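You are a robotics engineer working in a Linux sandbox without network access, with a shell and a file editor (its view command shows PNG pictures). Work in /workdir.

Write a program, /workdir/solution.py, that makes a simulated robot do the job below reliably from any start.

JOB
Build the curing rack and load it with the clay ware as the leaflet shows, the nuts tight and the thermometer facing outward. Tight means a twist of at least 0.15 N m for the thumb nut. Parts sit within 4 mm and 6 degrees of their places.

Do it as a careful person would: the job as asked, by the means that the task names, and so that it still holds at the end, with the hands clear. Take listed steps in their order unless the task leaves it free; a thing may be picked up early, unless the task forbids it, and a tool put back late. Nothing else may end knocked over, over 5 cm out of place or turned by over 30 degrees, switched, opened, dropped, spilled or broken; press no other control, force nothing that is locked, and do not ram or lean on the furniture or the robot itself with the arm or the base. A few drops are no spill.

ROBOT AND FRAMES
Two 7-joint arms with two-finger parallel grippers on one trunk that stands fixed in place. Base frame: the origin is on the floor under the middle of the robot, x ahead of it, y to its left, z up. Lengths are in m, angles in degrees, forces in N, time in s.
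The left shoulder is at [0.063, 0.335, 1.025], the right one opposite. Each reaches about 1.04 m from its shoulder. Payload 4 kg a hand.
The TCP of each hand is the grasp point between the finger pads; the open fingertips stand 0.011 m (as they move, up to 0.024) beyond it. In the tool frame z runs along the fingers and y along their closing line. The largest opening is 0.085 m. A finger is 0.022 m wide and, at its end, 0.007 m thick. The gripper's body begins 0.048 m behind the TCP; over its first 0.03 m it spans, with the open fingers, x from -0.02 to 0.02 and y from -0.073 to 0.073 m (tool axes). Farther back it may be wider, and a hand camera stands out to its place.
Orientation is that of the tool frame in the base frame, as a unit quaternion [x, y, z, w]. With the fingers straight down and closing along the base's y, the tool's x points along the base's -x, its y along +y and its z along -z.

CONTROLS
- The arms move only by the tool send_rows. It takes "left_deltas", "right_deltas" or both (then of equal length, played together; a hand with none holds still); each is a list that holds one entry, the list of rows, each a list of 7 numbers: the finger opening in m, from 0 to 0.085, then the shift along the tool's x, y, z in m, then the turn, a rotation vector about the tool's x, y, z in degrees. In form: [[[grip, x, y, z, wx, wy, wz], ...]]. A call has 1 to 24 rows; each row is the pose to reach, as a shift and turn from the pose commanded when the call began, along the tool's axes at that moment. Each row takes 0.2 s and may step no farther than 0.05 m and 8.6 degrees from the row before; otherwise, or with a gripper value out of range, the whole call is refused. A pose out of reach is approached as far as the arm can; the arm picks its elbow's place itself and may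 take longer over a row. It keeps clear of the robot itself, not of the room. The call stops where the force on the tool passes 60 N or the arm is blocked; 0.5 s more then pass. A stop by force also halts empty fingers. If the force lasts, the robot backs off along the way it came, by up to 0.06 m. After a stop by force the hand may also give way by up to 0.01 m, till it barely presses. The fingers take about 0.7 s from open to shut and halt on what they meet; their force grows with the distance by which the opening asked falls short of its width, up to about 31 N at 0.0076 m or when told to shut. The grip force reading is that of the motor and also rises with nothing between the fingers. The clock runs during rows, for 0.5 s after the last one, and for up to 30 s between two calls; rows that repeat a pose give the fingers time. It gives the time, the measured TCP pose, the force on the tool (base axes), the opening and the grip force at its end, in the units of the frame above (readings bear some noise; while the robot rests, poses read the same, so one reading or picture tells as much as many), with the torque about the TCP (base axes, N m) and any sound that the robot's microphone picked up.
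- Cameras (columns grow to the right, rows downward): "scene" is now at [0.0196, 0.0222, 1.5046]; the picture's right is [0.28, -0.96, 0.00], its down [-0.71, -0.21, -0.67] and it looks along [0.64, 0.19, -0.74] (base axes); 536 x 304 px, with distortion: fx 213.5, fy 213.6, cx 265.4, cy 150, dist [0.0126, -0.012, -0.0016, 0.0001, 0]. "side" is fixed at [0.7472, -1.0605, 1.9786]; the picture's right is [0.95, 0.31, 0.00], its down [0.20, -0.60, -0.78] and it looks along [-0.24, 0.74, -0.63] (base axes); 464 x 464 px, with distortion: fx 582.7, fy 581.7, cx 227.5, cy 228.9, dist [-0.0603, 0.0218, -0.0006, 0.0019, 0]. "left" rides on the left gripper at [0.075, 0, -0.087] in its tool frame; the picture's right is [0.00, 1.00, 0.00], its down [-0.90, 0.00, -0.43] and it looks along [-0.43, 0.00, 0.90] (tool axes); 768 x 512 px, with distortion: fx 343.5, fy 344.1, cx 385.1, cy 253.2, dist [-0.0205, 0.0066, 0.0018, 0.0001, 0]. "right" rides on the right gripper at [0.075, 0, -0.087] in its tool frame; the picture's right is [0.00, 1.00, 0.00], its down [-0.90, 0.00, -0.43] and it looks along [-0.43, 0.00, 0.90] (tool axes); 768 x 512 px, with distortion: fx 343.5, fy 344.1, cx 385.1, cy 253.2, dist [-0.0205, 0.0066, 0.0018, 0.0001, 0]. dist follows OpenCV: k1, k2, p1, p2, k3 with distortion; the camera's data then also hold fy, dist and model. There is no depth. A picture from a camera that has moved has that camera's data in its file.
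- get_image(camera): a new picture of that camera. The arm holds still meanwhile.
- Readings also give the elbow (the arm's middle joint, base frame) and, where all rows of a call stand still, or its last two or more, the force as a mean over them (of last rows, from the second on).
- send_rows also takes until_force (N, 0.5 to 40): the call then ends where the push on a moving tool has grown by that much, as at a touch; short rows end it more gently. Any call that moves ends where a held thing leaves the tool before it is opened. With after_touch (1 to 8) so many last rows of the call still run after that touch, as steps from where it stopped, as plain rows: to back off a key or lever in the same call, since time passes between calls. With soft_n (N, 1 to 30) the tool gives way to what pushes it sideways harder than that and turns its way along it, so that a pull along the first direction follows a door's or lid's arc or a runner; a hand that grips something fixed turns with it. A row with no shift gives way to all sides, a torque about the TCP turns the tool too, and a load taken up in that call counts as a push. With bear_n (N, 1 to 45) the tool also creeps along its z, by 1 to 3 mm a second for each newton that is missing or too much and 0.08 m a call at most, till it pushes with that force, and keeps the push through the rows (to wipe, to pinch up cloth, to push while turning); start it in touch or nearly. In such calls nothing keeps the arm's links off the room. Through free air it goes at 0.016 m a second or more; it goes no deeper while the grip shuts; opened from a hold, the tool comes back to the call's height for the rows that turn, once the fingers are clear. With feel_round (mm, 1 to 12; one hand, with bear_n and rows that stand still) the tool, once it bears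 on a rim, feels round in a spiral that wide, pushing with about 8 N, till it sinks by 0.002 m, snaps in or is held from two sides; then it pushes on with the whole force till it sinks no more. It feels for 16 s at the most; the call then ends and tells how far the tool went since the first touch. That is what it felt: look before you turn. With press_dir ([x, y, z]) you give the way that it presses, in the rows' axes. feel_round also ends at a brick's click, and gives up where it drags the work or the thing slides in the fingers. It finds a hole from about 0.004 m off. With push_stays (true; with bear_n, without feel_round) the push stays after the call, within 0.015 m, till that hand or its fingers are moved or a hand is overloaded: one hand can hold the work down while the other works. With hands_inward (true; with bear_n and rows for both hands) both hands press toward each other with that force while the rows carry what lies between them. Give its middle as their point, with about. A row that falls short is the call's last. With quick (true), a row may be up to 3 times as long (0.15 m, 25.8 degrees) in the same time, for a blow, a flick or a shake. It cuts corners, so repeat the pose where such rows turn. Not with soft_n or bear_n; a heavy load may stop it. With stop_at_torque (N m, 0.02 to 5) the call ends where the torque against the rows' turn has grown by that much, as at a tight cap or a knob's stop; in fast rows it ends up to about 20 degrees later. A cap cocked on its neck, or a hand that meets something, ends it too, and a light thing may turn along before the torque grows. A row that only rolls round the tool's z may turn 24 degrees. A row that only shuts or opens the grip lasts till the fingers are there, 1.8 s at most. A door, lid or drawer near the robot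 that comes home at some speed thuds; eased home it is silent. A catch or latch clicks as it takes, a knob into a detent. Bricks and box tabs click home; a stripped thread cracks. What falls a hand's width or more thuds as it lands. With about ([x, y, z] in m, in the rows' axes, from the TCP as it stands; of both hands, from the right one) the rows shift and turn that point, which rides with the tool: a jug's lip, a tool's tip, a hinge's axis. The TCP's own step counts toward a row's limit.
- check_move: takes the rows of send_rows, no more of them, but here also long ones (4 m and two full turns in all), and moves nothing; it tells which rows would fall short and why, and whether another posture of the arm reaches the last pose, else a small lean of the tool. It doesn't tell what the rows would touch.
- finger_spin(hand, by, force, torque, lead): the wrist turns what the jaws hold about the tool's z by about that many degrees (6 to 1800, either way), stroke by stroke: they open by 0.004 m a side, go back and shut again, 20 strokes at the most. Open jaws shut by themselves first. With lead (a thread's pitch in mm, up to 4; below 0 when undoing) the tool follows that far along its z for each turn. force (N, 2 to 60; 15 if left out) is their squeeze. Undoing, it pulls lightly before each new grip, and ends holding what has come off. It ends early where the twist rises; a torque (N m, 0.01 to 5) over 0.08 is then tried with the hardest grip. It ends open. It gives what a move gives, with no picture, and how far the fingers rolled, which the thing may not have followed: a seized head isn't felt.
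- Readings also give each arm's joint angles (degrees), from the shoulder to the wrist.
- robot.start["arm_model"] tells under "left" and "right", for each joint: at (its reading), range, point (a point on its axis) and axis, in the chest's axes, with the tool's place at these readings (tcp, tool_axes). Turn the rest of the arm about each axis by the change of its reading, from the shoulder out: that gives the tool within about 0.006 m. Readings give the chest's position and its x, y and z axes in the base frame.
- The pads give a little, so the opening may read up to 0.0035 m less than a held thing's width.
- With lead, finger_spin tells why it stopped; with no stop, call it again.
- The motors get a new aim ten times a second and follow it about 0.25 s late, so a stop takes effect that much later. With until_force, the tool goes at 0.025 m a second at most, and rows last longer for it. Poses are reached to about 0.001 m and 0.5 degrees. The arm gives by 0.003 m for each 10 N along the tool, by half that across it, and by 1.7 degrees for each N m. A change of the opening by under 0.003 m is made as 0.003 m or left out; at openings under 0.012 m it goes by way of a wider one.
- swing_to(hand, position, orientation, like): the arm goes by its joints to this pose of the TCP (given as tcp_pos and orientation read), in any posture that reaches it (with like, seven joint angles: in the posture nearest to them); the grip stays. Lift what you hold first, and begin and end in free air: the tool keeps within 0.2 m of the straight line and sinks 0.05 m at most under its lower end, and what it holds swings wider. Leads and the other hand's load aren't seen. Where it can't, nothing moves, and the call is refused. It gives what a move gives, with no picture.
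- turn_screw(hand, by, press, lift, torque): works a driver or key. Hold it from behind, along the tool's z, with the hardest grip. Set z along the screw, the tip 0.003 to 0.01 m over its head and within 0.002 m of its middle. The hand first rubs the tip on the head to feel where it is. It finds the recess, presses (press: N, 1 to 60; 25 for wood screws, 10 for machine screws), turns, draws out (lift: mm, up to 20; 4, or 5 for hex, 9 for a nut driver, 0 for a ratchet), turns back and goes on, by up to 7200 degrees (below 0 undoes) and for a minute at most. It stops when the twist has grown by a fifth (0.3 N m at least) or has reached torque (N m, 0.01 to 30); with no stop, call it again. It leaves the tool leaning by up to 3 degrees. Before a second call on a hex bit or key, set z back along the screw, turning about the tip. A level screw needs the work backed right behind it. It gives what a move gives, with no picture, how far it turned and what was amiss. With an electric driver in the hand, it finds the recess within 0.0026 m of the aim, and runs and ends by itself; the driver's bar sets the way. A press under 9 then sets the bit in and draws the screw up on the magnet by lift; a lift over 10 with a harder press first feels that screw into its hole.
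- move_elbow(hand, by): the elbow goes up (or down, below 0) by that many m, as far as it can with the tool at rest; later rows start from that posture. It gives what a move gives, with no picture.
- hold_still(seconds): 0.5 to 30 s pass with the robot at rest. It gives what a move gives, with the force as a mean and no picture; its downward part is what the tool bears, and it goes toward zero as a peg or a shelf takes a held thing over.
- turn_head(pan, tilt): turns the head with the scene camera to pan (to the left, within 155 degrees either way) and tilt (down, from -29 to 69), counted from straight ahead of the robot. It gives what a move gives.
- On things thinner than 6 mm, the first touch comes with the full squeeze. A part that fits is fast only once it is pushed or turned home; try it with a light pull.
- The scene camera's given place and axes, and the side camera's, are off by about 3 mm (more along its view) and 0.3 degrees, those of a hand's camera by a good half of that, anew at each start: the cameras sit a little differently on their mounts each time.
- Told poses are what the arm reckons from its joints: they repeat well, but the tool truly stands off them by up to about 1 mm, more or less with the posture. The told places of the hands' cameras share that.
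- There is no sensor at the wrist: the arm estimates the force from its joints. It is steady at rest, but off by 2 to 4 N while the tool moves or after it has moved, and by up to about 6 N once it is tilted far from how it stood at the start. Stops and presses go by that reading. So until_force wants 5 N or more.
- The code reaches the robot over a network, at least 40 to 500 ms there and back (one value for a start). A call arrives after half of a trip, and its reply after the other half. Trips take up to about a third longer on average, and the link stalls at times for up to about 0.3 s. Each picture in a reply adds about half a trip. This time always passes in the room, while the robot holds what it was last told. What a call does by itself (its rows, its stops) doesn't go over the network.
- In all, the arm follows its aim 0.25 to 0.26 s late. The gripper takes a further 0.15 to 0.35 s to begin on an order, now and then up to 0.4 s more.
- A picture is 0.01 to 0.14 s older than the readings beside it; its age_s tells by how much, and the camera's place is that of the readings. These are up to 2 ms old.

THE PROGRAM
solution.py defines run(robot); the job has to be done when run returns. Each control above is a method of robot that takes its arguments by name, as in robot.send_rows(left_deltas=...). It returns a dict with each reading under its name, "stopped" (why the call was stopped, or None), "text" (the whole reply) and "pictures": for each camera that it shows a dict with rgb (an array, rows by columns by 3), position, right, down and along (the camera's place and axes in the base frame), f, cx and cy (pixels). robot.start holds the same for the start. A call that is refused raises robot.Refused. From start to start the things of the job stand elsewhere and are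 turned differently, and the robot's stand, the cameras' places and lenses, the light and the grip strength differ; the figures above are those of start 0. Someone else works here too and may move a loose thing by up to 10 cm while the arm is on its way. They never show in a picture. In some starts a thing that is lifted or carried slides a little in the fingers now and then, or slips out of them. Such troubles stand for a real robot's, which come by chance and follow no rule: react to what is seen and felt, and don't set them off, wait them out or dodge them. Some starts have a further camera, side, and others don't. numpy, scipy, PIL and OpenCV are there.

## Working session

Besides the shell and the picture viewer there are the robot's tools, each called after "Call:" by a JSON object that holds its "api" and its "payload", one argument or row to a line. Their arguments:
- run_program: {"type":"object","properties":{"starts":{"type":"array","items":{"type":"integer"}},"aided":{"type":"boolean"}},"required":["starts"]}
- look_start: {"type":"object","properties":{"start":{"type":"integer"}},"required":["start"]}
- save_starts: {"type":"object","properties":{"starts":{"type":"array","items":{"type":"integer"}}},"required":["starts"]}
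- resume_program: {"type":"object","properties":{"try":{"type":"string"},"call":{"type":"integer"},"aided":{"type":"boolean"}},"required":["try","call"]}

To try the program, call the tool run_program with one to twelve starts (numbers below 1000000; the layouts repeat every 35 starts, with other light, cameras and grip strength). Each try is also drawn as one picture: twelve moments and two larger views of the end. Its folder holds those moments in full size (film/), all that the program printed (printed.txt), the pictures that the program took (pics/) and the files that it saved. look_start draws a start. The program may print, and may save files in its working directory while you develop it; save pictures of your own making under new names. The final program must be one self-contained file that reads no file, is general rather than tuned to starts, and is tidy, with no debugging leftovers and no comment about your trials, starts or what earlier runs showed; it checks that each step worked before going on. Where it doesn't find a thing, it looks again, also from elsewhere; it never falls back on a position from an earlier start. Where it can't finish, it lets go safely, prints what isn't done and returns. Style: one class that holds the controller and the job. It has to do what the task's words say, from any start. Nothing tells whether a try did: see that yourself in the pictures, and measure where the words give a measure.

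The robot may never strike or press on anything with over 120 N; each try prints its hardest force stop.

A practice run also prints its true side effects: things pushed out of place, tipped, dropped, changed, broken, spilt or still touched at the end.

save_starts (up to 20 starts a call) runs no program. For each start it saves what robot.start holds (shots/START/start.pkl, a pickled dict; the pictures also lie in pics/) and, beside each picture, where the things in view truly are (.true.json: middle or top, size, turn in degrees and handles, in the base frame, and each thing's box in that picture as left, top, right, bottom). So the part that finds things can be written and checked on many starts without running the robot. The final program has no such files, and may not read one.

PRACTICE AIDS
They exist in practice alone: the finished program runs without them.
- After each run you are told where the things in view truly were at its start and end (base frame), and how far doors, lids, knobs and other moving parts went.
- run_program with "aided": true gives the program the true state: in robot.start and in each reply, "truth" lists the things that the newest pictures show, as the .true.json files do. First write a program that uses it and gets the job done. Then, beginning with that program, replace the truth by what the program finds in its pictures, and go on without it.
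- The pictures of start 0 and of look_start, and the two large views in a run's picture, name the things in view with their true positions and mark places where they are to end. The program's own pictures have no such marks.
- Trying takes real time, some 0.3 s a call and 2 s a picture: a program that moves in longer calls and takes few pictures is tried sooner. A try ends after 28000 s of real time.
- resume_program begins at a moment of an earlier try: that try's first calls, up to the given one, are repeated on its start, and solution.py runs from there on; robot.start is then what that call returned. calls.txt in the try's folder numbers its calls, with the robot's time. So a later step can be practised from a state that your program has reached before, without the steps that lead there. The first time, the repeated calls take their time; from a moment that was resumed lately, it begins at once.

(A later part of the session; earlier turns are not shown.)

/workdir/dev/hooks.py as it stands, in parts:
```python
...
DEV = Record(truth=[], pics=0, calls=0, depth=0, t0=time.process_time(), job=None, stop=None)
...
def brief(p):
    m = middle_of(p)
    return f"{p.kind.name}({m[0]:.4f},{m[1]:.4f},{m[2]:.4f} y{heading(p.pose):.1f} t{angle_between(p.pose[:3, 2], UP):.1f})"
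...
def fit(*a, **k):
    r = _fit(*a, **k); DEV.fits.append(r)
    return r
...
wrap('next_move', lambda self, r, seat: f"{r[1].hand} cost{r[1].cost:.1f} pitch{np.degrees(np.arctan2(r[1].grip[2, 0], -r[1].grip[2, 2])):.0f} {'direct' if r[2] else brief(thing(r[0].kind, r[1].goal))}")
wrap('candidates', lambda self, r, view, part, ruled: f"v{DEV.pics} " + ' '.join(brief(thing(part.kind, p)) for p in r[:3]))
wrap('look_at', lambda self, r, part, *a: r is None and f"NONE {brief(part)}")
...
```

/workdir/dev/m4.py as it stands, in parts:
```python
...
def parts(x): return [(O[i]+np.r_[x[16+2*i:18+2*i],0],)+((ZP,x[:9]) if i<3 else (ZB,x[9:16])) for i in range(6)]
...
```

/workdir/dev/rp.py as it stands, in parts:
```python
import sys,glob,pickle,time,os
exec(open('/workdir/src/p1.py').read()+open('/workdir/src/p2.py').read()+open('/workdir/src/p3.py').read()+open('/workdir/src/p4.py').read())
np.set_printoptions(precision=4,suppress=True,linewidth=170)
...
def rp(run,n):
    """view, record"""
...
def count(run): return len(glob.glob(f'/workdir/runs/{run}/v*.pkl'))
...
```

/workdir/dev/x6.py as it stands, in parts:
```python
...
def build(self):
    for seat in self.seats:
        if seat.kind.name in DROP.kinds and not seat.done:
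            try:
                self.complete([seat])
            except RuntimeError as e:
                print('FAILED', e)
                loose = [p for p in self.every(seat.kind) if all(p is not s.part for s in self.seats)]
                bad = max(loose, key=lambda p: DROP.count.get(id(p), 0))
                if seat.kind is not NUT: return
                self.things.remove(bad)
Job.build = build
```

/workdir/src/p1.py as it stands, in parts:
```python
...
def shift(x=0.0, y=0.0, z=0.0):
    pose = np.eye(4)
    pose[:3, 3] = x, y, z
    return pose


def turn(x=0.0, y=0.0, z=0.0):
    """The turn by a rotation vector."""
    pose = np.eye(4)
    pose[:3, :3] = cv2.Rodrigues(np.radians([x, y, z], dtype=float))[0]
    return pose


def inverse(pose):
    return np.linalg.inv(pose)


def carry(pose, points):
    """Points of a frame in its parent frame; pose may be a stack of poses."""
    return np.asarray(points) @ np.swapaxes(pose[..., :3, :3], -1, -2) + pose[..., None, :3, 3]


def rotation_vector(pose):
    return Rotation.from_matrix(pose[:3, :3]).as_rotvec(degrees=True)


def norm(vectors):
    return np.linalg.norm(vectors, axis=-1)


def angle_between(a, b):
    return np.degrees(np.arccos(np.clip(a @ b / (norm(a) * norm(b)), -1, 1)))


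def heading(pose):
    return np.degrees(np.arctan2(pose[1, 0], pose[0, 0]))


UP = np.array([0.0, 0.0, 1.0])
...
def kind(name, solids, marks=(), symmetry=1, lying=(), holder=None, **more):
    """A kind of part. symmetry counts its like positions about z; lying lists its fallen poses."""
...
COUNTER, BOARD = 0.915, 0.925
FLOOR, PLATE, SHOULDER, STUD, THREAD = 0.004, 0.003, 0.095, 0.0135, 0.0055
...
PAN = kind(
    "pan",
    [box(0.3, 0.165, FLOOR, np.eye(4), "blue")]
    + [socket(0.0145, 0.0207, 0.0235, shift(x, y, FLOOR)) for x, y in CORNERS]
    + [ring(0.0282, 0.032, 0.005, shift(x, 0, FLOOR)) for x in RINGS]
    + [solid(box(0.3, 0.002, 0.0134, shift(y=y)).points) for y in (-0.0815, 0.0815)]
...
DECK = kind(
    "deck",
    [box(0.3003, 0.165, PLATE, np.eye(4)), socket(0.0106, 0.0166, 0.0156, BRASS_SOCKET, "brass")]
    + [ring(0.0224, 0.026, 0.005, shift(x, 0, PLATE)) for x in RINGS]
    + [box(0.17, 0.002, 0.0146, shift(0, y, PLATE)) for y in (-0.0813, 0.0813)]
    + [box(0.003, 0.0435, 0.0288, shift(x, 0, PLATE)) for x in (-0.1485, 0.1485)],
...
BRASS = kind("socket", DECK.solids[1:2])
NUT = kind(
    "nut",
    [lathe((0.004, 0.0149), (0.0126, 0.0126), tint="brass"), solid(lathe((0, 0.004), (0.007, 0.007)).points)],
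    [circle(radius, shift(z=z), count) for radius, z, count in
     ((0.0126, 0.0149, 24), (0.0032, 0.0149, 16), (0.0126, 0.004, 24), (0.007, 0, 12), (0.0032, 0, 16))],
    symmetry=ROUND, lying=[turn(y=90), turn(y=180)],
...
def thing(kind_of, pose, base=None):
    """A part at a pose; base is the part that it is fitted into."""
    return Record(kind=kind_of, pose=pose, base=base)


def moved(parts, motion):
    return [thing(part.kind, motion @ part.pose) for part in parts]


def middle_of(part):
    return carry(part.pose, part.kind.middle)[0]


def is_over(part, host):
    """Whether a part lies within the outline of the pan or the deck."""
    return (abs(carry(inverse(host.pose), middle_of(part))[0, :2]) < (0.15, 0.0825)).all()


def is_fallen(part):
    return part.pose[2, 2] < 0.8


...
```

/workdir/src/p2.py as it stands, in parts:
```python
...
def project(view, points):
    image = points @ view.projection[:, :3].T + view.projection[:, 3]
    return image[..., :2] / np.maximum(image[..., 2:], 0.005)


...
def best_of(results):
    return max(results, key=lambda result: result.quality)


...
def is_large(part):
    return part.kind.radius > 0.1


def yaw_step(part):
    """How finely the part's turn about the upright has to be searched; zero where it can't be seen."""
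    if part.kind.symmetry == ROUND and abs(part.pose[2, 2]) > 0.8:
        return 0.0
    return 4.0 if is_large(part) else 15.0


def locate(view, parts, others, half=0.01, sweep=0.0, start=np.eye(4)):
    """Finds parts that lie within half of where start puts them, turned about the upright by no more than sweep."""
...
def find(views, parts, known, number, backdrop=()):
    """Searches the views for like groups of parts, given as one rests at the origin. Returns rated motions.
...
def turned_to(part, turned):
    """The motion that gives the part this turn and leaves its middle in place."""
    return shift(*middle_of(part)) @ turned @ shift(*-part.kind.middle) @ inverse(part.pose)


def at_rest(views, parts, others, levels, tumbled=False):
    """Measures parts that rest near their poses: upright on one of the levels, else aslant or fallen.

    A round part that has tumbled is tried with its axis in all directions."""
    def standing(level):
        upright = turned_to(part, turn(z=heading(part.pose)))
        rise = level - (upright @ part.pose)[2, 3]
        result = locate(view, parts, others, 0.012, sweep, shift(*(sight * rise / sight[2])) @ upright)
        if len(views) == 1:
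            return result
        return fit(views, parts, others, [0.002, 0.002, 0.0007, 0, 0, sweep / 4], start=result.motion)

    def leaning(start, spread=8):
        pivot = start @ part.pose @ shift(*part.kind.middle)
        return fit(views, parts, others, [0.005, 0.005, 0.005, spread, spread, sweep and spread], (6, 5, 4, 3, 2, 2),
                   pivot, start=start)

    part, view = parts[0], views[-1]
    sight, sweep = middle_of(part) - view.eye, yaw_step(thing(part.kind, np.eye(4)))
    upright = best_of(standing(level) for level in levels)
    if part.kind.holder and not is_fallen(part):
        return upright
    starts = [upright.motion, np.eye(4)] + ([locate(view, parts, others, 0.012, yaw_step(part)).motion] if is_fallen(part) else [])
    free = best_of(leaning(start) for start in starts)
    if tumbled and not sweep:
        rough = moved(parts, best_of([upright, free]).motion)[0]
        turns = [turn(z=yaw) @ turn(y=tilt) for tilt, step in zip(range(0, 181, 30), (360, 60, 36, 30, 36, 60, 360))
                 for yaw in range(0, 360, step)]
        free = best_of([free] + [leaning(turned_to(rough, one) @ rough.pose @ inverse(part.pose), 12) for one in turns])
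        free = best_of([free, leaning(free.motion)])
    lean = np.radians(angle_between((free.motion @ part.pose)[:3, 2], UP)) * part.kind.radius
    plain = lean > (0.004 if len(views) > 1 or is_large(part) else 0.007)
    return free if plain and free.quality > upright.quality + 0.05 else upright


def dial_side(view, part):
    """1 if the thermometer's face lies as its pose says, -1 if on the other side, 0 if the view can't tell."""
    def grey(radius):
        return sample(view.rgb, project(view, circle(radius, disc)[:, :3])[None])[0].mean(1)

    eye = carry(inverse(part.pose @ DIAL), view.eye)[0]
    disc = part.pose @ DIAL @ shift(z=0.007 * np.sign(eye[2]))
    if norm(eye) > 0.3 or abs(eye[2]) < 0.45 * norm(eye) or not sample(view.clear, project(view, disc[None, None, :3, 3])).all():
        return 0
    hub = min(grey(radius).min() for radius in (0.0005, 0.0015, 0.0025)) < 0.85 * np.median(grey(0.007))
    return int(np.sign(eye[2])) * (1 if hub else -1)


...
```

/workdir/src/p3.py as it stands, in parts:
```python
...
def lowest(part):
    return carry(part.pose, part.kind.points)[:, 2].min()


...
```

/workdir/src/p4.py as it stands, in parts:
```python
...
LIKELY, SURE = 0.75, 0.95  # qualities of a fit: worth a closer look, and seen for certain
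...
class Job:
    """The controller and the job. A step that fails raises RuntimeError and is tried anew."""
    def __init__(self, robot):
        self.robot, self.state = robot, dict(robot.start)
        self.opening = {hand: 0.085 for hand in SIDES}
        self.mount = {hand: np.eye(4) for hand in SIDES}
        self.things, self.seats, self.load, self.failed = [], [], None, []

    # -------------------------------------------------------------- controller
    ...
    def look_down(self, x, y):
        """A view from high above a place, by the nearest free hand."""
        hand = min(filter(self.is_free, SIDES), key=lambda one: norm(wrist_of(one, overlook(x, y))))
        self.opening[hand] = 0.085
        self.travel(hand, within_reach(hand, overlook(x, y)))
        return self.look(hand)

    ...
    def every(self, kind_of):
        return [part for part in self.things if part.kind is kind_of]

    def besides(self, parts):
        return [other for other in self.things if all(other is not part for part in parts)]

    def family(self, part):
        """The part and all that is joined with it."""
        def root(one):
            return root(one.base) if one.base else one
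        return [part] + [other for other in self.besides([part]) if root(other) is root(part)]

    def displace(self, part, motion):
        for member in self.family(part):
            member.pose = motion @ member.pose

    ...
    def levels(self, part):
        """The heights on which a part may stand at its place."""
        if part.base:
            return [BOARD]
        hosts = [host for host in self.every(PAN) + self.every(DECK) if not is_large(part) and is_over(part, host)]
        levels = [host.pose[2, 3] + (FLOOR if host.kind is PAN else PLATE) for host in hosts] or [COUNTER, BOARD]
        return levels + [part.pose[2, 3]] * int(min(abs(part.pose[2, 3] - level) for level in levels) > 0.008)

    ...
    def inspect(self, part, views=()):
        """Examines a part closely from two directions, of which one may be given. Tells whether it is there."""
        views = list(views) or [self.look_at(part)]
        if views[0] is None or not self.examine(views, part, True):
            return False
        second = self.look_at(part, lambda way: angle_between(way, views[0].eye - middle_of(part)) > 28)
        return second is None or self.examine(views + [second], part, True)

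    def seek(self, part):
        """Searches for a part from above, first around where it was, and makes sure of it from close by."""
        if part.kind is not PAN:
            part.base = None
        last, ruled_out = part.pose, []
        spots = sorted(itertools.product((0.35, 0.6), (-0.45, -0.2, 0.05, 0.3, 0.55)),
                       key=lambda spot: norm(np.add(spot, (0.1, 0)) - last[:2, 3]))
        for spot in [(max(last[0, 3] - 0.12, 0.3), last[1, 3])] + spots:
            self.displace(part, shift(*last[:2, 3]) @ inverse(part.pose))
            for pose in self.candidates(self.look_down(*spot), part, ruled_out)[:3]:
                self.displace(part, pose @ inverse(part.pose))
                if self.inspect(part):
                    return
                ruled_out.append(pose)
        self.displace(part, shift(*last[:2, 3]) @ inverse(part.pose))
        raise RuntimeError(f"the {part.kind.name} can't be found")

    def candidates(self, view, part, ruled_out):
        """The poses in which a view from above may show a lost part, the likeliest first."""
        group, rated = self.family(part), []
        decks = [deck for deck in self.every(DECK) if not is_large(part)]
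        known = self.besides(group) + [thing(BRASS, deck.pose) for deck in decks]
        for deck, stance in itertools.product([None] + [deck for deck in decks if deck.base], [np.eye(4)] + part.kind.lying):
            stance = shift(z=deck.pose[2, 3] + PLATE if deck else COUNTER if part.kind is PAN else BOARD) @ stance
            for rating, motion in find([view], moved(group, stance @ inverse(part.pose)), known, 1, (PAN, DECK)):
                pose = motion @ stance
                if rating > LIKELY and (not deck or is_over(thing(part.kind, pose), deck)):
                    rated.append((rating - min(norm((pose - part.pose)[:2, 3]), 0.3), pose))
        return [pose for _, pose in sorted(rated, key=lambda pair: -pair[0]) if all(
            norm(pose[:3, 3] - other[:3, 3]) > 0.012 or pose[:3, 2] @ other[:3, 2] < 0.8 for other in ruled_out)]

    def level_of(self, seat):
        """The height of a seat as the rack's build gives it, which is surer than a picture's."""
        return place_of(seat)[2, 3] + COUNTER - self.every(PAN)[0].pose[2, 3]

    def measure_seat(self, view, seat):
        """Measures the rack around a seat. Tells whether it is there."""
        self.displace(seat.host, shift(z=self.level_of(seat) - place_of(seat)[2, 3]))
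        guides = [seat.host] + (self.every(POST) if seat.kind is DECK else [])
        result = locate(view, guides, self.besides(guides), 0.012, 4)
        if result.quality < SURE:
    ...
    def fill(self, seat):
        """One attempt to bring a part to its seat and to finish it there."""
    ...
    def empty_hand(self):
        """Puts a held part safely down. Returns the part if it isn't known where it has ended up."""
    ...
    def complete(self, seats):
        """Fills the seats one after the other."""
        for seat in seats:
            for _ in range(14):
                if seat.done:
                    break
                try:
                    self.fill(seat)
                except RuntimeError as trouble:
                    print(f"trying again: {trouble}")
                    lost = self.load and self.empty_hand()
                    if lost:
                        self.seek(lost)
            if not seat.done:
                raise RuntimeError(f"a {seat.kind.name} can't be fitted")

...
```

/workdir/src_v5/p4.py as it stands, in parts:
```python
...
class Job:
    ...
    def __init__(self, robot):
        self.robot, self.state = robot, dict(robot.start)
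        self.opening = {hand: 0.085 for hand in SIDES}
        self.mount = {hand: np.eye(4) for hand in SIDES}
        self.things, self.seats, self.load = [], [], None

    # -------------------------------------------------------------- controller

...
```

View /workdir/dev/a.png

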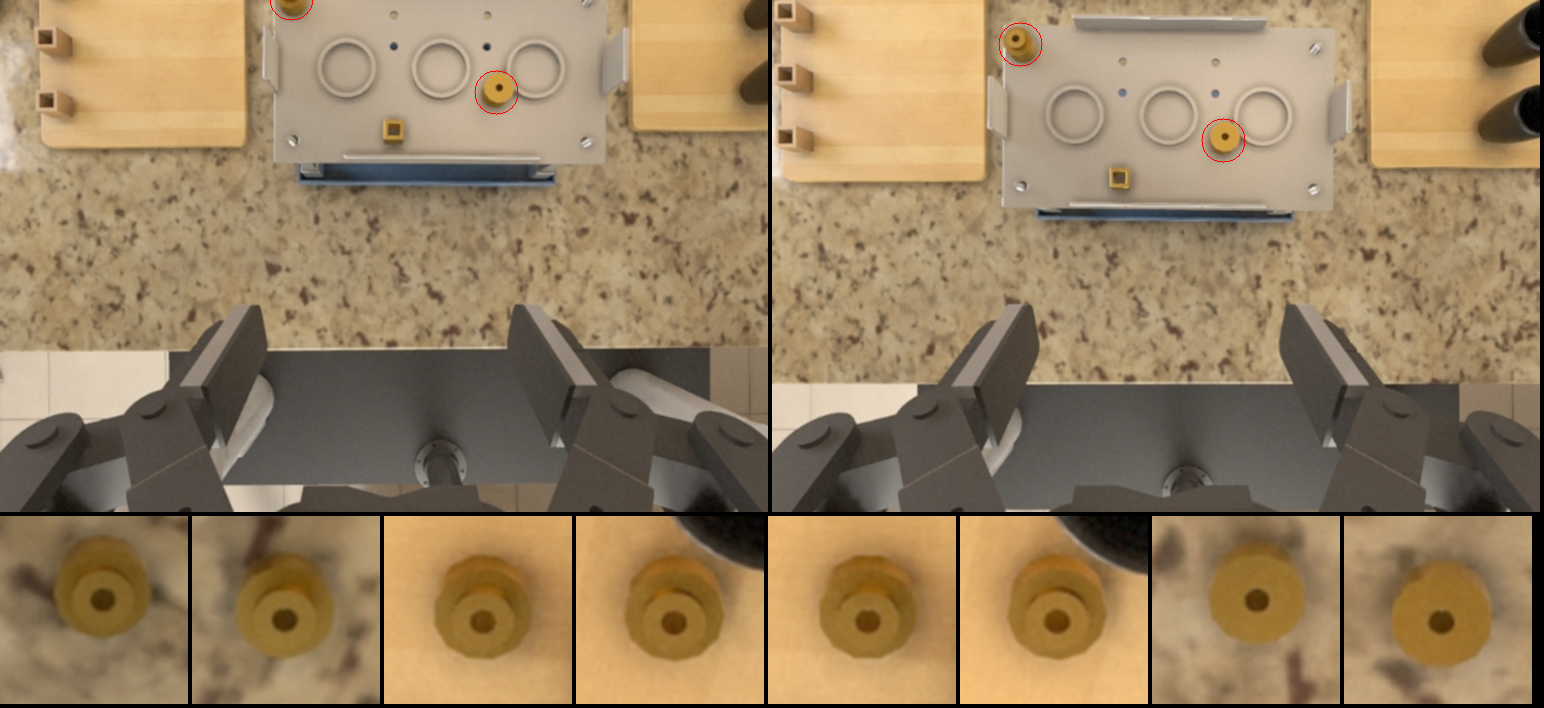

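```bash
cd /workdir; python3 - <<'E'
def sub(f,a,b,n=1):
    s=open(f).read(); assert s.count(a)==n,(f,a,s.count(a)); open(f,'w').write(s.replace(a,b))
def cut(f,a,b,new):
    s=open(f).read(); i=s.index(a); j=s.index(b,i); open(f,'w').write(s[:i]+new+s[j:])
f='src/p2.py'
cut(f,"def at_rest(","def dial_side",'''def at_rest(views, parts, others, levels, tumbled=False):
    """Measures parts that rest near their poses: upright on one of the levels, else aslant or fallen.

    A round part that may have tumbled is tried with its axis in all directions."""
    def standing(level):
        upright = turned_to(part, turn(z=heading(part.pose)))
        rise = level - (upright @ part.pose)[2, 3]
        result = locate(view, parts, others, 0.012, sweep, shift(*(sight * rise / sight[2])) @ upright)
        if len(views) == 1:
            return result
        return fit(views, parts, others, [0.002, 0.002, 0.0007, 0, 0, sweep / 4], start=result.motion)

    def leaning(start, spread=8):
        """A nut's underside has faint edges, which is allowed for."""
        result = fit(views, parts, others, [0.005, 0.005, 0.005, spread, spread, sweep and spread], (6, 5, 4, 3, 2, 2),
                     start @ part.pose @ shift(*part.kind.middle), start=start)
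        result.quality += 0.18 * (part.kind is NUT and (result.motion @ part.pose)[2, 2] < -0.5)
        return result

    part, view = parts[0], views[-1]
    sight, sweep = middle_of(part) - view.eye, yaw_step(thing(part.kind, np.eye(4)))
    fallen = [leaning(start) for start in (np.eye(4), locate(view, parts, others, 0.012, yaw_step(part)).motion)] \\
        if is_fallen(part) else []
    if fallen and not tumbled:
        return best_of(fallen)
    upright = best_of(standing(level) for level in levels)
    if part.kind.holder and not fallen:
        return upright
    free = best_of(fallen or [leaning(upright.motion), leaning(np.eye(4))])
    if tumbled and not sweep:
        rough = moved(parts, best_of([upright, free]).motion)[0]
        turns = [turn(z=yaw) @ turn(y=tilt) for tilt, step in zip(range(0, 181, 30), (360, 60, 36, 30, 36, 60, 360))
                 for yaw in range(0, 360, step)]
        free = best_of([free] + [leaning(turned_to(rough, one) @ rough.pose @ inverse(part.pose), 12) for one in turns])
        free = best_of([free, leaning(free.motion)])
    lean = np.radians(angle_between((free.motion @ part.pose)[:3, 2], UP)) * part.kind.radius
    plain = lean > (0.004 if len(views) > 1 or is_large(part) else 0.007)
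    return free if plain and free.quality > upright.quality + 0.05 else upright


''')
f='src/p4.py'
sub(f,"return levels + [part.pose[2, 3]] * int(min(abs(part.pose[2, 3] - level) for level in levels) > 0.008)","return levels + [lowest(part)] * int(min(abs(lowest(part) - level) for level in levels) > 0.008)")
cut(f,"    def seek(self","    def level_of",'''    def seek(self, part):
        """Searches for a part from above, first around where it was, and makes sure of it from close by."""
        def pursue(least, number):
            for _ in range(number):
                rating, pose = max(leads, key=lambda lead: lead[0], default=(0, None))
                if rating < least:
                    return False
                leads[:] = [lead for lead in leads if norm(carry(lead[1] - pose, part.kind.middle))[0] > 0.015]
                ruled_out.append(pose)
                self.displace(part, pose @ inverse(part.pose))
                if self.inspect(part):
                    return True
                self.displace(part, shift(*last[:2, 3]) @ inverse(part.pose))
            return False

        if part.kind is not PAN:
            part.base = None
        last, leads, ruled_out = part.pose, [], []
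        spots = sorted(itertools.product((0.35, 0.6), (-0.45, -0.2, 0.05, 0.3, 0.55)),
                       key=lambda spot: norm(np.add(spot, (0.1, 0)) - last[:2, 3]))
        self.displace(part, shift(*last[:2, 3]) @ inverse(part.pose))
        for spot in [(max(last[0, 3] - 0.08, 0.3), last[1, 3])] + spots:
            leads += [(rating - min(norm((pose - last)[:2, 3]), 0.3) / 2, pose)
                      for rating, pose in self.candidates(self.look_down(*spot), part)
                      if all(norm((pose - other)[:3]).max() > 0.015 for other in ruled_out)]
            if pursue(SURE, 3):
                return
        if not pursue(0.6, 6):
            raise RuntimeError(f"the {part.kind.name} can't be found")

    def candidates(self, view, part):
        """The rated poses in which a view from above may show a lost part: on the counter or on the seated deck."""
        group, rated = self.family(part), []
        decks = [deck for deck in self.every(DECK) if not is_large(part)]
        others = self.besides(group) + [thing(BRASS, deck.pose) for deck in decks]
        for deck, stance in itertools.product([None] + [deck for deck in decks if deck.base], [np.eye(4)] + part.kind.lying):
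            floor = deck.pose[2, 3] + PLATE if deck else COUNTER if part.kind is PAN else BOARD
            known = [other for other in others if middle_of(other)[2] > floor - 0.02]
            stance = shift(z=floor) @ stance
            rated += [(rating, motion @ stance) for rating, motion in
                      find([view], moved(group, stance @ inverse(part.pose)), known, 1, [deck.kind] if deck else [PAN])
                      if not deck or is_over(thing(part.kind, motion @ stance), deck)]
        return rated

''')
f='dev/hooks.py'
sub(f,"""lambda self, r, view, part, ruled: f"v{DEV.pics} " + ' '.join(brief(thing(part.kind, p)) for p in r[:3]))""","""lambda self, r, view, part: f"v{DEV.pics} " + ' '.join(f"{q:.2f}" + brief(thing(part.kind, p)) for q, p in sorted(r, key=lambda x: -x[0])[:4]))""")
E
cd dev; export OMP_NUM_THREADS=1 OPENBLAS_NUM_THREADS=1; cat > n7.py <<'E'
from rp import *
for run,ns in (('032_start3',(6,13,27,29,42,57,78)),('028_start0',(106,)),('028_start2',(69,)),('028_start14',(104,107))):
    for n in ns:
        v,d=rp(run,n); J=Job.__new__(Job); J.things=d.parts
        part=[p for p in d.parts if p.kind is NUT and p.pose[2,3]<.1][0]; t0=time.time()
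        r=sorted(J.candidates(v,part),key=lambda x:-x[0]); out=[]
        for q,p in r[:7]:
            m=middle_of(thing(NUT,p)); e=min(norm(project(v,m)-project(v,middle_of(t))) for t in d.true if t.kind is NUT)
            out.append(f"{q:.2f}{'*' if e<8 else ''}(z{m[2]:.2f} t{angle_between(p[:3,2],UP):.0f})")
        print(run,n,*out,f'{time.time()-t0:.1f}s')
E
python3 n7.py
```

```text
032_start3 6 1.70*(z0.93 t0) 1.54*(z0.93 t180) 1.00*(z0.94 t90) 0.94(z0.94 t90) 0.67(z1.02 t0) 0.64(z0.93 t0) 0.62(z0.93 t0) 3.1s
032_start3 13 1.54*(z0.93 t180) 1.53*(z0.93 t0) 0.95*(z0.94 t90) 0.63(z0.93 t180) 0.59(z0.93 t0) 0.59(z0.93 t180) 0.58(z0.93 t0) 2.9s
032_start3 27 1.86*(z1.02 t0) 1.40*(z1.02 t180) 1.19*(z1.03 t90) 0.85(z0.94 t90) 0.71(z0.94 t90) 0.69(z0.94 t90) 0.65(z0.94 t90) 3.4s
032_start3 29 1.88*(z1.02 t0) 1.55*(z1.02 t180) 1.21(z0.94 t90) 1.18(z0.94 t90) 1.16(z0.94 t90) 1.15*(z1.03 t90) 1.13(z0.94 t90) 3.9s
032_start3 42 1.89*(z1.02 t0) 1.52*(z1.02 t180) 1.10*(z1.03 t90) 0.79(z0.94 t90) 0.79(z0.94 t90) 0.76(z0.94 t90) 0.74(z0.94 t90) 3.6s
032_start3 57 1.61*(z0.93 t0) 1.49*(z0.93 t180) 0.96*(z0.94 t90) 0.71(z0.93 t0) 0.64(z0.93 t0) 0.63(z0.93 t0) 0.61(z0.93 t180) 3.2s
032_start3 78 1.78(z0.93 t180) 1.65(z0.93 t0) 1.27(z0.94 t90) 1.02(z0.94 t90) 0.67(z1.02 t0) 0.63(z0.93 t0) 0.61(z0.93 t180) 3.5s
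028_start0 106 1.26*(z0.93 t0) 1.02*(z0.93 t180) 0.85*(z0.94 t90) 0.84(z1.03 t0) 0.81(z1.03 t90) 0.79(z1.03 t90) 0.77(z0.94 t90) 3.5s
028_start2 69 1.70*(z0.93 t0) 1.54*(z0.93 t180) 1.06(z0.94 t90) 0.95*(z0.94 t90) 0.78(z0.94 t90) 0.66(z0.93 t0) 0.64(z1.02 t180) 3.7s
028_start14 104 1.27*(z1.03 t90) 1.18*(z1.02 t0) 1.10*(z1.02 t180) 0.83(z0.94 t90) 0.81(z0.94 t90) 0.80(z0.94 t90) 0.77(z0.94 t90) 3.7s
028_start14 107 1.12*(z1.03 t90) 1.00*(z1.02 t0) 0.97(z0.94 t90) 0.88*(z1.02 t180) 0.85(z0.94 t90) 0.77(z0.94 t90) 0.75(z0.93 t0) 3.9s
```

```bash
cd /workdir; python3 - <<'E'
def sub(f,a,b,n=1):
    s=open(f).read(); assert s.count(a)==n,(f,a,s.count(a)); open(f,'w').write(s.replace(a,b))
def cut(f,a,b,new):
    s=open(f).read(); i=s.index(a); j=s.index(b,i); open(f,'w').write(s[:i]+new+s[j:])
f='src/p2.py'
sub(f,"    A round part that may have tumbled is tried with its axis in all directions.","    A part that may have tumbled is also tried end for end, a round one with its axis in all directions.")
cut(f,"    if tumbled and not sweep:","    lean = ",'''    if tumbled and (fallen or not sweep):
        rough = moved(parts, best_of([upright, free]).motion)[0]
        turns = [turn(*rotation_vector(rough.pose)) @ flip for flip in (turn(x=180), turn(y=180))] if sweep else \\
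            [turn(z=yaw) @ turn(y=tilt) for tilt, step in zip(range(0, 181, 30), (360, 60, 36, 30, 36, 60, 360))
             for yaw in range(0, 360, step)]
        free = best_of([free] + [leaning(turned_to(rough, one) @ rough.pose @ inverse(part.pose), 12) for one in turns])
        free = best_of([free, leaning(free.motion)])
''')
f='src/p4.py'
cut(f,"    def seek(self","    def candidates",'''    def seek(self, part):
        """Searches for a part from above, first around where it was, and makes sure of it from close by."""
        def pursue(least, number):
            for _ in range(number):
                fresh = [(rating, pose) for rating, pose in leads if rating > least
                         and all(norm(carry(pose - other, part.kind.middle))[0] > 0.015 for other in ruled_out)]
                if fresh:
                    ruled_out.append(max(fresh, key=lambda lead: lead[0])[1])
                    self.displace(part, ruled_out[-1] @ inverse(part.pose))
                    if self.inspect(part):
                        return True
                    self.displace(part, nowhere @ inverse(part.pose))
            return False

        if part.kind is not PAN:
            part.base = None
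        last, leads, ruled_out = middle_of(part)[:2], [], []
        nowhere = shift(*last)
        self.displace(part, nowhere @ inverse(part.pose))
        spots = sorted(itertools.product((0.35, 0.6), (-0.45, -0.2, 0.05, 0.3, 0.55)), key=lambda spot: norm(last - spot - (0.1, 0)))
        for spot in [(max(last[0] - 0.08, 0.3), last[1])] + spots:
            leads += [(rating - min(norm(pose[:2, 3] - last), 0.3) / 2, pose)
                      for rating, pose in self.candidates(self.look_down(*spot), part)]
            if pursue(SURE, 3):
                return
        if not pursue(0.6, 6):
            self.vain_searches += 1
            raise RuntimeError(f"the {part.kind.name} can't be found")

''')
sub(f,"self.things, self.seats, self.load, self.failed = [], [], None, []\n","self.things, self.seats, self.load = [], [], None\n        self.failed, self.vain_searches = [], 0\n")
cut(f,"            for _ in range(14):","            if not seat.done:",'''            for _ in range(14):
                if seat.done or self.vain_searches > 1:
                    break
                try:
                    lost = self.load and self.empty_hand()
                    if lost:
                        self.seek(lost)
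                    self.fill(seat)
                except RuntimeError as trouble:
                    print(f"trying again: {trouble}")
''')
sub('dev/x6.py',"                if seat.kind is not NUT: return\n","                if seat.kind is not NUT: return\n                self.vain_searches = 0\n")
sub('dev/x6.py',"Job.build = build","Job.build = build\n_print = print\ndef print(*a, **k):\n    if 'not in the fingers' not in str(a[0]): _print(*a, **k)")
E
python3 dev/mkres.py 028_start3 s0204 x6
```

```text
resume at call 204
```

Call:
{"api": "resume_program", "payload": {
  "try": "028_start3",
  "call": 204,
  "aided": true
}}

```text
start 3: the program ran to its end; ended at 4366 s after 1332 calls; force stops 0; side effects: cure nut1 on the floor; cure nut0 is still touched; picture: runs/033_start3/film.png
truly, at the start (base frame, m): blue oven pan middle [0.47, 0.042, 0.929], turned -91.0 degrees; upper deck middle [0.595, 0.342, 0.941], turned 0.0 degrees; square post middle [0.48, 0.467, 0.979], turned -90.0 degrees; square post middle [0.55, 0.467, 0.979], turned -90.0 degrees; square post middle [0.62, 0.467, 0.979], turned -90.0 degrees; square post middle [0.69, 0.467, 0.979], turned -90.0 degrees; little clay pot middle [0.462, -0.215, 0.955], turned -164.0 degrees; clay beaker middle [0.495, -0.342, 0.951], turned -90.0 degrees; little clay pot middle [0.599, -0.248, 0.955], turned -90.0 degrees; clay beaker middle [0.582, -0.347, 0.951], turned 9.0 degrees; little clay pot middle [0.703, -0.248, 0.955], turned -90.0 degrees; clay beaker middle [0.728, -0.336, 0.951], turned 167.0 degrees; oven thermometer middle [0.73, -0.408, 0.958], turned -90.0 degrees; thumb nut middle [0.485, -0.413, 0.932], turned -90.0 degrees; thumb nut middle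 [0.543, -0.413, 0.932], turned -90.0 degrees; thumb nut middle [0.601, -0.413, 0.932], turned -90.0 degrees
truly, at the end (base frame, m): blue oven pan middle [0.47, 0.042, 0.929], turned -91.0 degrees; upper deck middle [0.472, 0.041, 1.03], turned -91.0 degrees; square post middle [0.531, -0.091, 0.973], turned -91.0 degrees; square post middle [0.405, -0.089, 0.973], turned 179.0 degrees; square post middle [0.535, 0.173, 0.973], turned -91.0 degrees; square post middle [0.409, 0.174, 0.973], turned -91.0 degrees; little clay pot middle [0.471, 0.126, 0.949], turned -134.0 degrees; clay beaker middle [0.495, -0.342, 0.951], turned -90.0 degrees; little clay pot middle [0.47, 0.042, 0.949], turned -45.0 degrees; clay beaker middle [0.582, -0.347, 0.951], turned 9.0 degrees; little clay pot middle [0.468, -0.041, 0.949], turned -15.0 degrees; clay beaker middle [0.728, -0.336, 0.951], turned 167.0 degrees; oven thermometer middle [0.73, -0.408, 0.958], turned -90.0 degrees; thumb nut middle [0.064, -0.126, 0.747], turned 132.0 degrees; thumb nut middle [0.281, -1.316, 0.013], turned -164.0 degrees; thumb nut middle [0.535, 0.173, 1.03], turned 171.0 degrees
15 y0.0 t0.0) err[1.7,1.0,-0.5 T0] 19s v107-109
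seek [ 0.59 -0.4   1.06] nut(0.5866,-0.3922,0.9316 y0.0 t0.0) err[1.6,0.8,-0.4 T0] 17s v114-116
  on stud nut(0.5349,0.1750,1.0303 y-91.0 t0.0) err[-0.1,2.0,0.3 T0]
seek [ 0.58 -0.23  1.07] nut(0.5929,-0.2544,0.9306 y0.0 t0.0) err[57.9,-427.4,-99.4 T0] 21s v132-134
seek [ 0.57 -0.21  1.07] nut(0.6210,-0.2517,0.9306 y179.9 t179.0) err[86.0,-424.7,-99.4 T0] 20s v139-141
  on stud nut(0.4090,0.1750,1.0303 y-90.6 t0.0) err[-126.0,2.0,0.3 T0]
seek None nut(0.3973,0.1687,0.9220 y0.2 t148.3) err[-137.7,-4.3,-108.0 T0] 56s v176-182
trying again: no hand can bring the nut to its seat
seek None nut(0.4060,0.1775,0.9399 y59.9 t151.9) err[-129.0,4.5,-90.1 T0] 180s v183-192
trying again: no hand can bring the nut to its seat
seek None nut(0.3977,0.1714,0.9198 y0.3 t141.1) err[-137.3,-1.6,-110.2 T0] 144s v193-201
trying again: no hand can bring the nut to its seat
seek None nut(0.3977,0.1714,0.0075 y-0.0 t0.0) err[333.7,297.4,-739.5 T180] 329s v202-224
trying again: the nut can't be found
seek None nut(0.5322,0.1740,1.0286 y179.1 t162.4) err[-2.8,1.0,-1.4 T0] 254s v225-243
trying again: no hand can bring the nut to its seat
seek None nut(0.4077,0.1768,0.9342 y-0.2 t146.1) err[-127.3,3.8,-95.8 T0] 174s v245-257
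seek None nut(0.3853,0.1487,0.9308 y0.6 t135.4) err[-149.7,-24.3,-99.2 T0] 238s v260-277
trying again: no hand can bring the nut to its seat
seek None nut(0.3989,0.1724,0.9204 y0.1 t147.2) err[-136.1,-0.6,-109.6 T0] 49s v281-284
seek None nut(0.4056,0.1785,0.9337 y-60.8 t150.5) err[-129.4,5.5,-96.3 T0] 294s v285-305
trying again: no hand can bring the nut to its seat
FAILED a nut can't be fitted
Traceback (most recent call last):
  File "solution.py", line 1786, in build
    self.complete([seat])
    ~~~~~~~~~~~~~^^^^^^^^
  File "solution.py", line 1600, in complete
    raise RuntimeError(f"a {seat.kind.name} can't be fitted")
RuntimeError: a nut can't be fitted

During handling of the above exception, another exception occurred:

Traceback (most recent call last):
  File "solution.py", line 1730, in run
    _run(robot)
    ~~~~^^^^^^^
  File "solution.py", line 1628, in run
    Job(robot).run()
    ~~~~~~~~~~~~~~^^
  File "solution.py", line 1614, in run
    self.build()
    ~~~~~~~~~~^^
  File "solution.py", line 1793, in build
    self.things.remove(bad)
    ~~~~~~~~~~~~~~~~~~^^^^^
ValueError: The truth value of an array with more than one element is ambiguous. Use a.any() or a.all()

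end 4365.9 pics 309 cpu 1009
```

```bash
cd /workdir; head -30 runs/033_start3/printed.txt | cut -c1-150; grep -E "examine|next_move|DROP|measure_load|lift|NONE|MISS|!!|set_down|thud" runs/033_start3/log.txt | cut -c1-180 | sed -n '13,48p'
```

```text
seek [ 0.35 -0.3   0.97] nut(0.3720,-0.3639,0.9273 y-120.0 t89.6) err[2.0,1.1,-0.7 T90] 26s v5-8
seek [0.26 0.   0.96] nut(0.3968,0.1753,0.9229 y0.4 t123.5) err[331.8,301.3,175.9 T180] 215s v12-25
seek None nut(0.7325,-0.4314,0.9285 y-90.0 t88.8) err[131.5,-18.4,-3.5 T0] 199s v26-40
trying again: no hand can bring the nut to its seat
seek [0.28 0.   1.03] nut(0.4171,-0.1589,0.9210 y0.0 t0.0) err[1.1,1.1,-1.0 T0] 29s v45-47
seek [ 0.42 -0.16  1.09] nut(0.4045,0.1733,0.9306 y-0.2 t137.8) err[339.5,299.3,183.6 T180] 250s v52-70
seek None nut(0.4005,0.1658,0.9238 y0.2 t156.9) err[335.5,291.8,176.8 T180] 111s v71-77
trying again: no hand can bring the nut to its seat
seek None nut(0.3974,0.1719,0.9221 y0.0 t148.4) err[332.4,297.9,175.1 T180] 68s v78-81
trying again: no hand can bring the nut to its seat
seek None nut(0.4003,0.1769,0.9264 y-2.4 t165.4) err[335.3,302.9,179.4 T180] 134s v82-88
trying again: no hand can bring the nut to its seat
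seek None nut(0.6868,-0.1878,0.9299 y-69.7 t67.7) err[85.8,225.2,-2.1 T0] 182s v89-102
trying again: no hand can bring the nut to its seat
seek [ 0.55 -0.34  1.06] nut(0.5867,-0.3920,0.9315 y0.0 t0.0) err[1.7,1.0,-0.5 T0] 19s v107-109
seek [ 0.59 -0.4   1.06] nut(0.5866,-0.3922,0.9316 y0.0 t0.0) err[1.6,0.8,-0.4 T0] 17s v114-116
  on stud nut(0.5349,0.1750,1.0303 y-91.0 t0.0) err[-0.1,2.0,0.3 T0]
seek [ 0.58 -0.23  1.07] nut(0.5929,-0.2544,0.9306 y0.0 t0.0) err[57.9,-427.4,-99.4 T0] 21s v132-134
seek [ 0.57 -0.21  1.07] nut(0.6210,-0.2517,0.9306 y179.9 t179.0) err[86.0,-424.7,-99.4 T0] 20s v139-141
  on stud nut(0.4090,0.1750,1.0303 y-90.6 t0.0) err[-126.0,2.0,0.3 T0]
seek None nut(0.3973,0.1687,0.9220 y0.2 t148.3) err[-137.7,-4.3,-108.0 T0] 56s v176-182
trying again: no hand can bring the nut to its seat
seek None nut(0.4060,0.1775,0.9399 y59.9 t151.9) err[-129.0,4.5,-90.1 T0] 180s v183-192
trying again: no hand can bring the nut to its seat
seek None nut(0.3977,0.1714,0.9198 y0.3 t141.1) err[-137.3,-1.6,-110.2 T0] 144s v193-201
trying again: no hand can bring the nut to its seat
seek None nut(0.3977,0.1714,0.0075 y-0.0 t0.0) err[333.7,297.4,-739.5 T180] 329s v202-224
trying again: the nut can't be found
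seek None nut(0.5322,0.1740,1.0286 y179.1 t162.4) err[-2.8,1.0,-1.4 T0] 254s v225-243
trying again: no hand can bring the nut to its seat
  454.5 c239    examine v10x2 nut(0.3716,-0.3631,0.9264 y-120.2 t89.2) err[1.6,1.9,-1.6 T90] q1.82 s1.00
  458.2 c241    lift v10 e[ 0.7 -0.3 -0.1] w0.0255 F26.1 tilt42 right
  458.2 c241   set_down
  470.8 c243     order  ->None thud z0.9551 F[-0.8, -0.1, 0.7] w0.0456
  472.4 c245     DROP nut [0.259 0.004 0.955]
  472.4 c245    !! drive RuntimeError('the nut is not in the fingers as it should be')
  510.1 c258    look_at NONE nut(0.3943,0.0775,0.9372 y-2.0 t90.0)
  510.1 c258    look_at NONE nut(0.3920,-0.0862,0.9372 y1.1 t90.0)
  533.3 c265    examine v14x1 NOT nut(0.3946,0.0983,0.9372 y-1.2 t90.0) err[329.6,224.3,190.2 T180] q0.72 s1.00
  565.4 c273    examine v16x1 NOT nut(0.3940,0.1320,0.9372 y-2.3 t90.0) err[329.0,258.0,190.2 T180] q0.69 s1.00
  584.0 c280    look_at NONE nut(0.3925,-0.0554,0.9371 y1.4 t90.0)
  584.0 c280    look_at NONE nut(0.3938,0.0414,0.9371 y-0.5 t90.0)
  619.8 c293    examine v20x1 nut(0.7148,-0.1903,0.9398 y-89.9 t87.6) err[113.8,222.7,7.8 T0] q1.24 s0.84
  628.4 c296    examine v21x2 NOT nut(0.7148,-0.1903,0.9398 y-89.9 t87.6) err[113.8,222.7,7.8 T0] q0.88 s0.66
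  628.4 c296    look_at NONE nut(0.5485,0.1000,0.9371 y179.9 t90.0)
  659.5 c307    look_at NONE nut(0.5485,0.0555,0.9371 y178.9 t90.0)
  691.6 c315    examine v25x1 nut(0.3968,0.1753,0.9229 y0.4 t123.5) err[331.8,301.3,175.9 T180] q1.41 s0.49
  691.6 c315    look_at NONE nut(0.3968,0.1753,0.9229 y0.4 t123.5)
  691.6 c315     look_at NONE nut(0.3968,0.1753,0.9229 y0.4 t123.5)
  735.9 c323      examine v28x1 NOT nut(0.3953,0.1516,0.9372 y0.9 t90.0) err[330.3,277.6,190.2 T180] q0.63 s1.00
  735.9 c323      look_at NONE nut(0.3940,0.0498,0.9371 y0.6 t90.0)
  735.9 c323      look_at NONE nut(0.3943,0.0710,0.9372 y0.8 t90.0)
  751.7 c327      look_at NONE nut(0.3922,-0.0615,0.9371 y0.9 t90.0)
  751.7 c327      look_at NONE nut(0.3934,0.0176,0.9372 y-1.3 t90.0)
  775.4 c334      examine v30x1 NOT nut(0.3948,0.1038,0.9372 y-5.0 t90.0) err[329.8,229.8,190.2 T180] q0.79 s1.00
  793.8 c341      look_at NONE nut(0.5482,0.0555,0.9371 y179.0 t90.0)
  793.8 c341      look_at NONE nut(0.5461,0.1151,0.9372 y165.3 t90.0)
  815.4 c349      look_at NONE nut(0.3985,0.1281,0.9372 y-1.3 t90.0)
  829.2 c354      look_at NONE nut(0.3924,-0.0380,0.9371 y-0.8 t90.0)
  829.2 c354      look_at NONE nut(0.3922,-0.0803,0.9372 y0.3 t90.0)
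  843.4 c359      look_at NONE nut(0.5496,0.1664,0.9371 y179.6 t90.0)
  843.4 c359      look_at NONE nut(0.5458,0.1514,0.9372 y-0.7 t90.0)
  856.4 c364      look_at NONE nut(0.5483,0.0795,0.9372 y-179.8 t90.0)
  877.4 c372      look_at NONE nut(0.5435,-0.0749,0.9371 y-171.5 t90.0)
  884.9 c374      examine v39x1 nut(0.7352,-0.4313,0.9334 y-89.8 t89.2) err[134.2,-18.3,1.4 T0] q1.29 s0.86
  890.3 c376      examine v40x2 nut(0.7325,-0.4314,0.9285 y-90.0 t88.8) err[131.5,-18.4,-3.5 T0] q1.01 s0.93
```

```bash
cd /workdir; grep -nE "next_move|DROP|lift|MISS|!!|thud|on stud|SEATED" runs/033_start3/log.txt | cut -c1-170 | sed -n '14,75p'
```

```text
124:  922.8 c390    !! drive RuntimeError('the nut is not in the fingers as it should be')
131:  955.4 c401   next_move left cost1.5 pitch-0 direct
139:  988.4 c415    lift v50 e[ 0.1 -0.1 -0.4] w0.0252 F25.5 tilt0 left
140:  990.8 c416    order  ->None thud z1.0876 F[0.2, -1.3, -0.5] w0.0456
141:  992.5 c417    order  ->None thud, thud z1.0877 F[0.5, -2.3, -0.5] w0.0
142:  992.5 c418    DROP nut [ 0.417 -0.161  1.089]
143:  992.5 c418   !! drive RuntimeError('the nut is not in the fingers as it should be')
216: 1357.5 c539   !! next_move RuntimeError('no hand can bring the nut to its seat')
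234: 1425.8 c555   !! next_move RuntimeError('no hand can bring the nut to its seat')
252: 1560.1 c594   !! next_move RuntimeError('no hand can bring the nut to its seat')
293: 1742.5 c650   !! next_move RuntimeError('no hand can bring the nut to its seat')
294: 1742.5 c650   next_move right cost0.0 pitch-0 nut(0.2800,0.0000,0.9224 y0.0 t0.0)
302: 1767.5 c661    lift v105 e[-0.6  0.5  0.4] w0.0252 F26.0 tilt0 right
304: 1770.5 c662     order  ->None thud z1.0573 F[0.9, -0.2, 1.5] w0.0456
305: 1772.2 c664     DROP nut [ 0.548 -0.344  1.058]
306: 1772.2 c664    !! drive RuntimeError('the nut is not in the fingers as it should be')
313: 1795.1 c674   next_move right cost0.1 pitch-10 nut(0.2800,0.0000,0.9224 y0.0 t0.0)
321: 1814.4 c684    lift v112 e[-0.5  0.4  0. ] w0.0252 F26.3 tilt10 right
323: 1818.5 c687     DROP nut [ 0.587 -0.397  1.059]
324: 1818.5 c687    !! drive RuntimeError('the nut is not in the fingers as it should be')
331: 1839.6 c695   next_move right cost0.1 pitch-10 nut(0.2800,0.0000,0.9224 y0.0 t0.0)
339: 1854.4 c704    lift v119 e[-0.2  0.7 -0.3] w0.0255 F25.9 tilt10 right
344: 1870.4 c711   next_move left cost0.6 pitch-0 direct
352: 1899.0 c725    lift v123 e[-0.3 -0.   0.1] w0.0255 F25.8 tilt0 left
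363: 1928.7 c746  fill SEATED nut cpu 355
364: 1928.7 c746   next_move right cost1.3 pitch-0 direct
372: 1954.6 c760    lift v130 e[-0.2 -0.2  0.2] w0.0252 F26.2 tilt0 right
373: 1958.3 c761    order  ->None thud z1.0728 F[-0.3, -0.6, 1.6] w0.0456
374: 1960.0 c763    DROP nut [ 0.58  -0.225  1.073]
375: 1960.0 c763   !! drive RuntimeError('the nut is not in the fingers as it should be')
382: 1984.6 c773   next_move right cost1.1 pitch-0 direct
390: 2000.7 c782    lift v137 e[-0.4 -0.1  0.1] w0.0261 F26.0 tilt0 right
391: 2003.2 c783    order  ->None thud z1.0723 F[0.8, 1.0, 1.0] w0.0459
392: 2004.9 c785    DROP nut [ 0.574 -0.212  1.073]
393: 2004.9 c785   !! drive RuntimeError('the nut is not in the fingers as it should be')
400: 2029.0 c795   next_move left cost2.2 pitch-130 nut(0.2800,0.0000,0.9272 y90.0 t90.0)
410: 2066.4 c811    lift v145 e[-0.6 -0.3  0.6] w0.0255 F25.8 tilt50 left
418: 2091.1 c822   next_move right cost0.0 pitch90 nut(0.2800,0.0000,0.9272 y90.0 t90.0)
426: 2128.3 c836    lift v151 e[-0.2 -0.9  0.3] w0.0255 F26.5 tilt1 right
434: 2146.0 c846   next_move left cost0.1 pitch100 nut(0.2800,0.0000,0.9272 y-90.0 t90.0)
442: 2182.5 c860    lift v157 e[-0.6  0.3  0.1] w0.0252 F25.8 tilt10 left
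450: 2200.9 c870   next_move right cost5.7 pitch50 nut(0.2800,0.0000,0.9224 y0.0 t0.0)
458: 2245.4 c885    lift v163 e[-0.1  0.   0.4] w0.0255 F26.0 tilt40 right
463: 2263.9 c893     !! order RuntimeError('swing_to was refused: it found no way there; nothing moved')
465: 2273.2 c896     !! order RuntimeError('swing_to was refused: it found no way there; nothing moved')
468: 2278.7 c898   next_move left cost0.6 pitch-0 direct
476: 2311.2 c912    lift v169 e[ 0.4  0.3 -0.3] w0.0255 F25.8 tilt0 left
486: 2339.7 c932  fill SEATED nut cpu 411
512: 2425.5 c960   !! next_move RuntimeError('no hand can bring the nut to its seat')
546: 2605.5 c1011  !! next_move RuntimeError('no hand can bring the nut to its seat')
574: 2749.1 c1051  !! next_move RuntimeError('no hand can bring the nut to its seat')
631: 3078.1 c1155   !! seek RuntimeError("the nut can't be found")
684: 3332.5 c1244  !! next_move RuntimeError('no hand can bring the nut to its seat')
685: 3332.5 c1244  next_move left cost2.2 pitch120 nut(0.2800,0.0000,0.9272 y-90.0 t90.0)
724: 3537.2 c1309  next_move right cost5.9 pitch-90 nut(0.3300,-0.1600,0.9272 y-45.0 t90.0)
780: 3837.5 c1392  !! next_move RuntimeError('no hand can bring the nut to its seat')
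781: 3837.5 c1392  next_move right cost5.0 pitch100 nut(0.2800,-0.1600,0.9272 y90.0 t90.0)
787: 3877.0 c1398  next_move left cost3.6 pitch130 nut(0.2800,0.0000,0.9272 y90.0 t90.0)
862: 4255.0 c1513  !! next_move RuntimeError('no hand can bring the nut to its seat')
863: 4255.0 c1513  next_move left cost2.1 pitch110 nut(0.2800,0.0000,0.9272 y-90.0 t90.0)
869: 4295.2 c1524  next_move left cost3.2 pitch-90 nut(0.2800,0.0000,0.9272 y90.0 t90.0)
873: 4314.6 c1527  next_move left cost4.0 pitch100 nut(0.2800,-0.1600,0.9272 y-45.0 t90.0)
```

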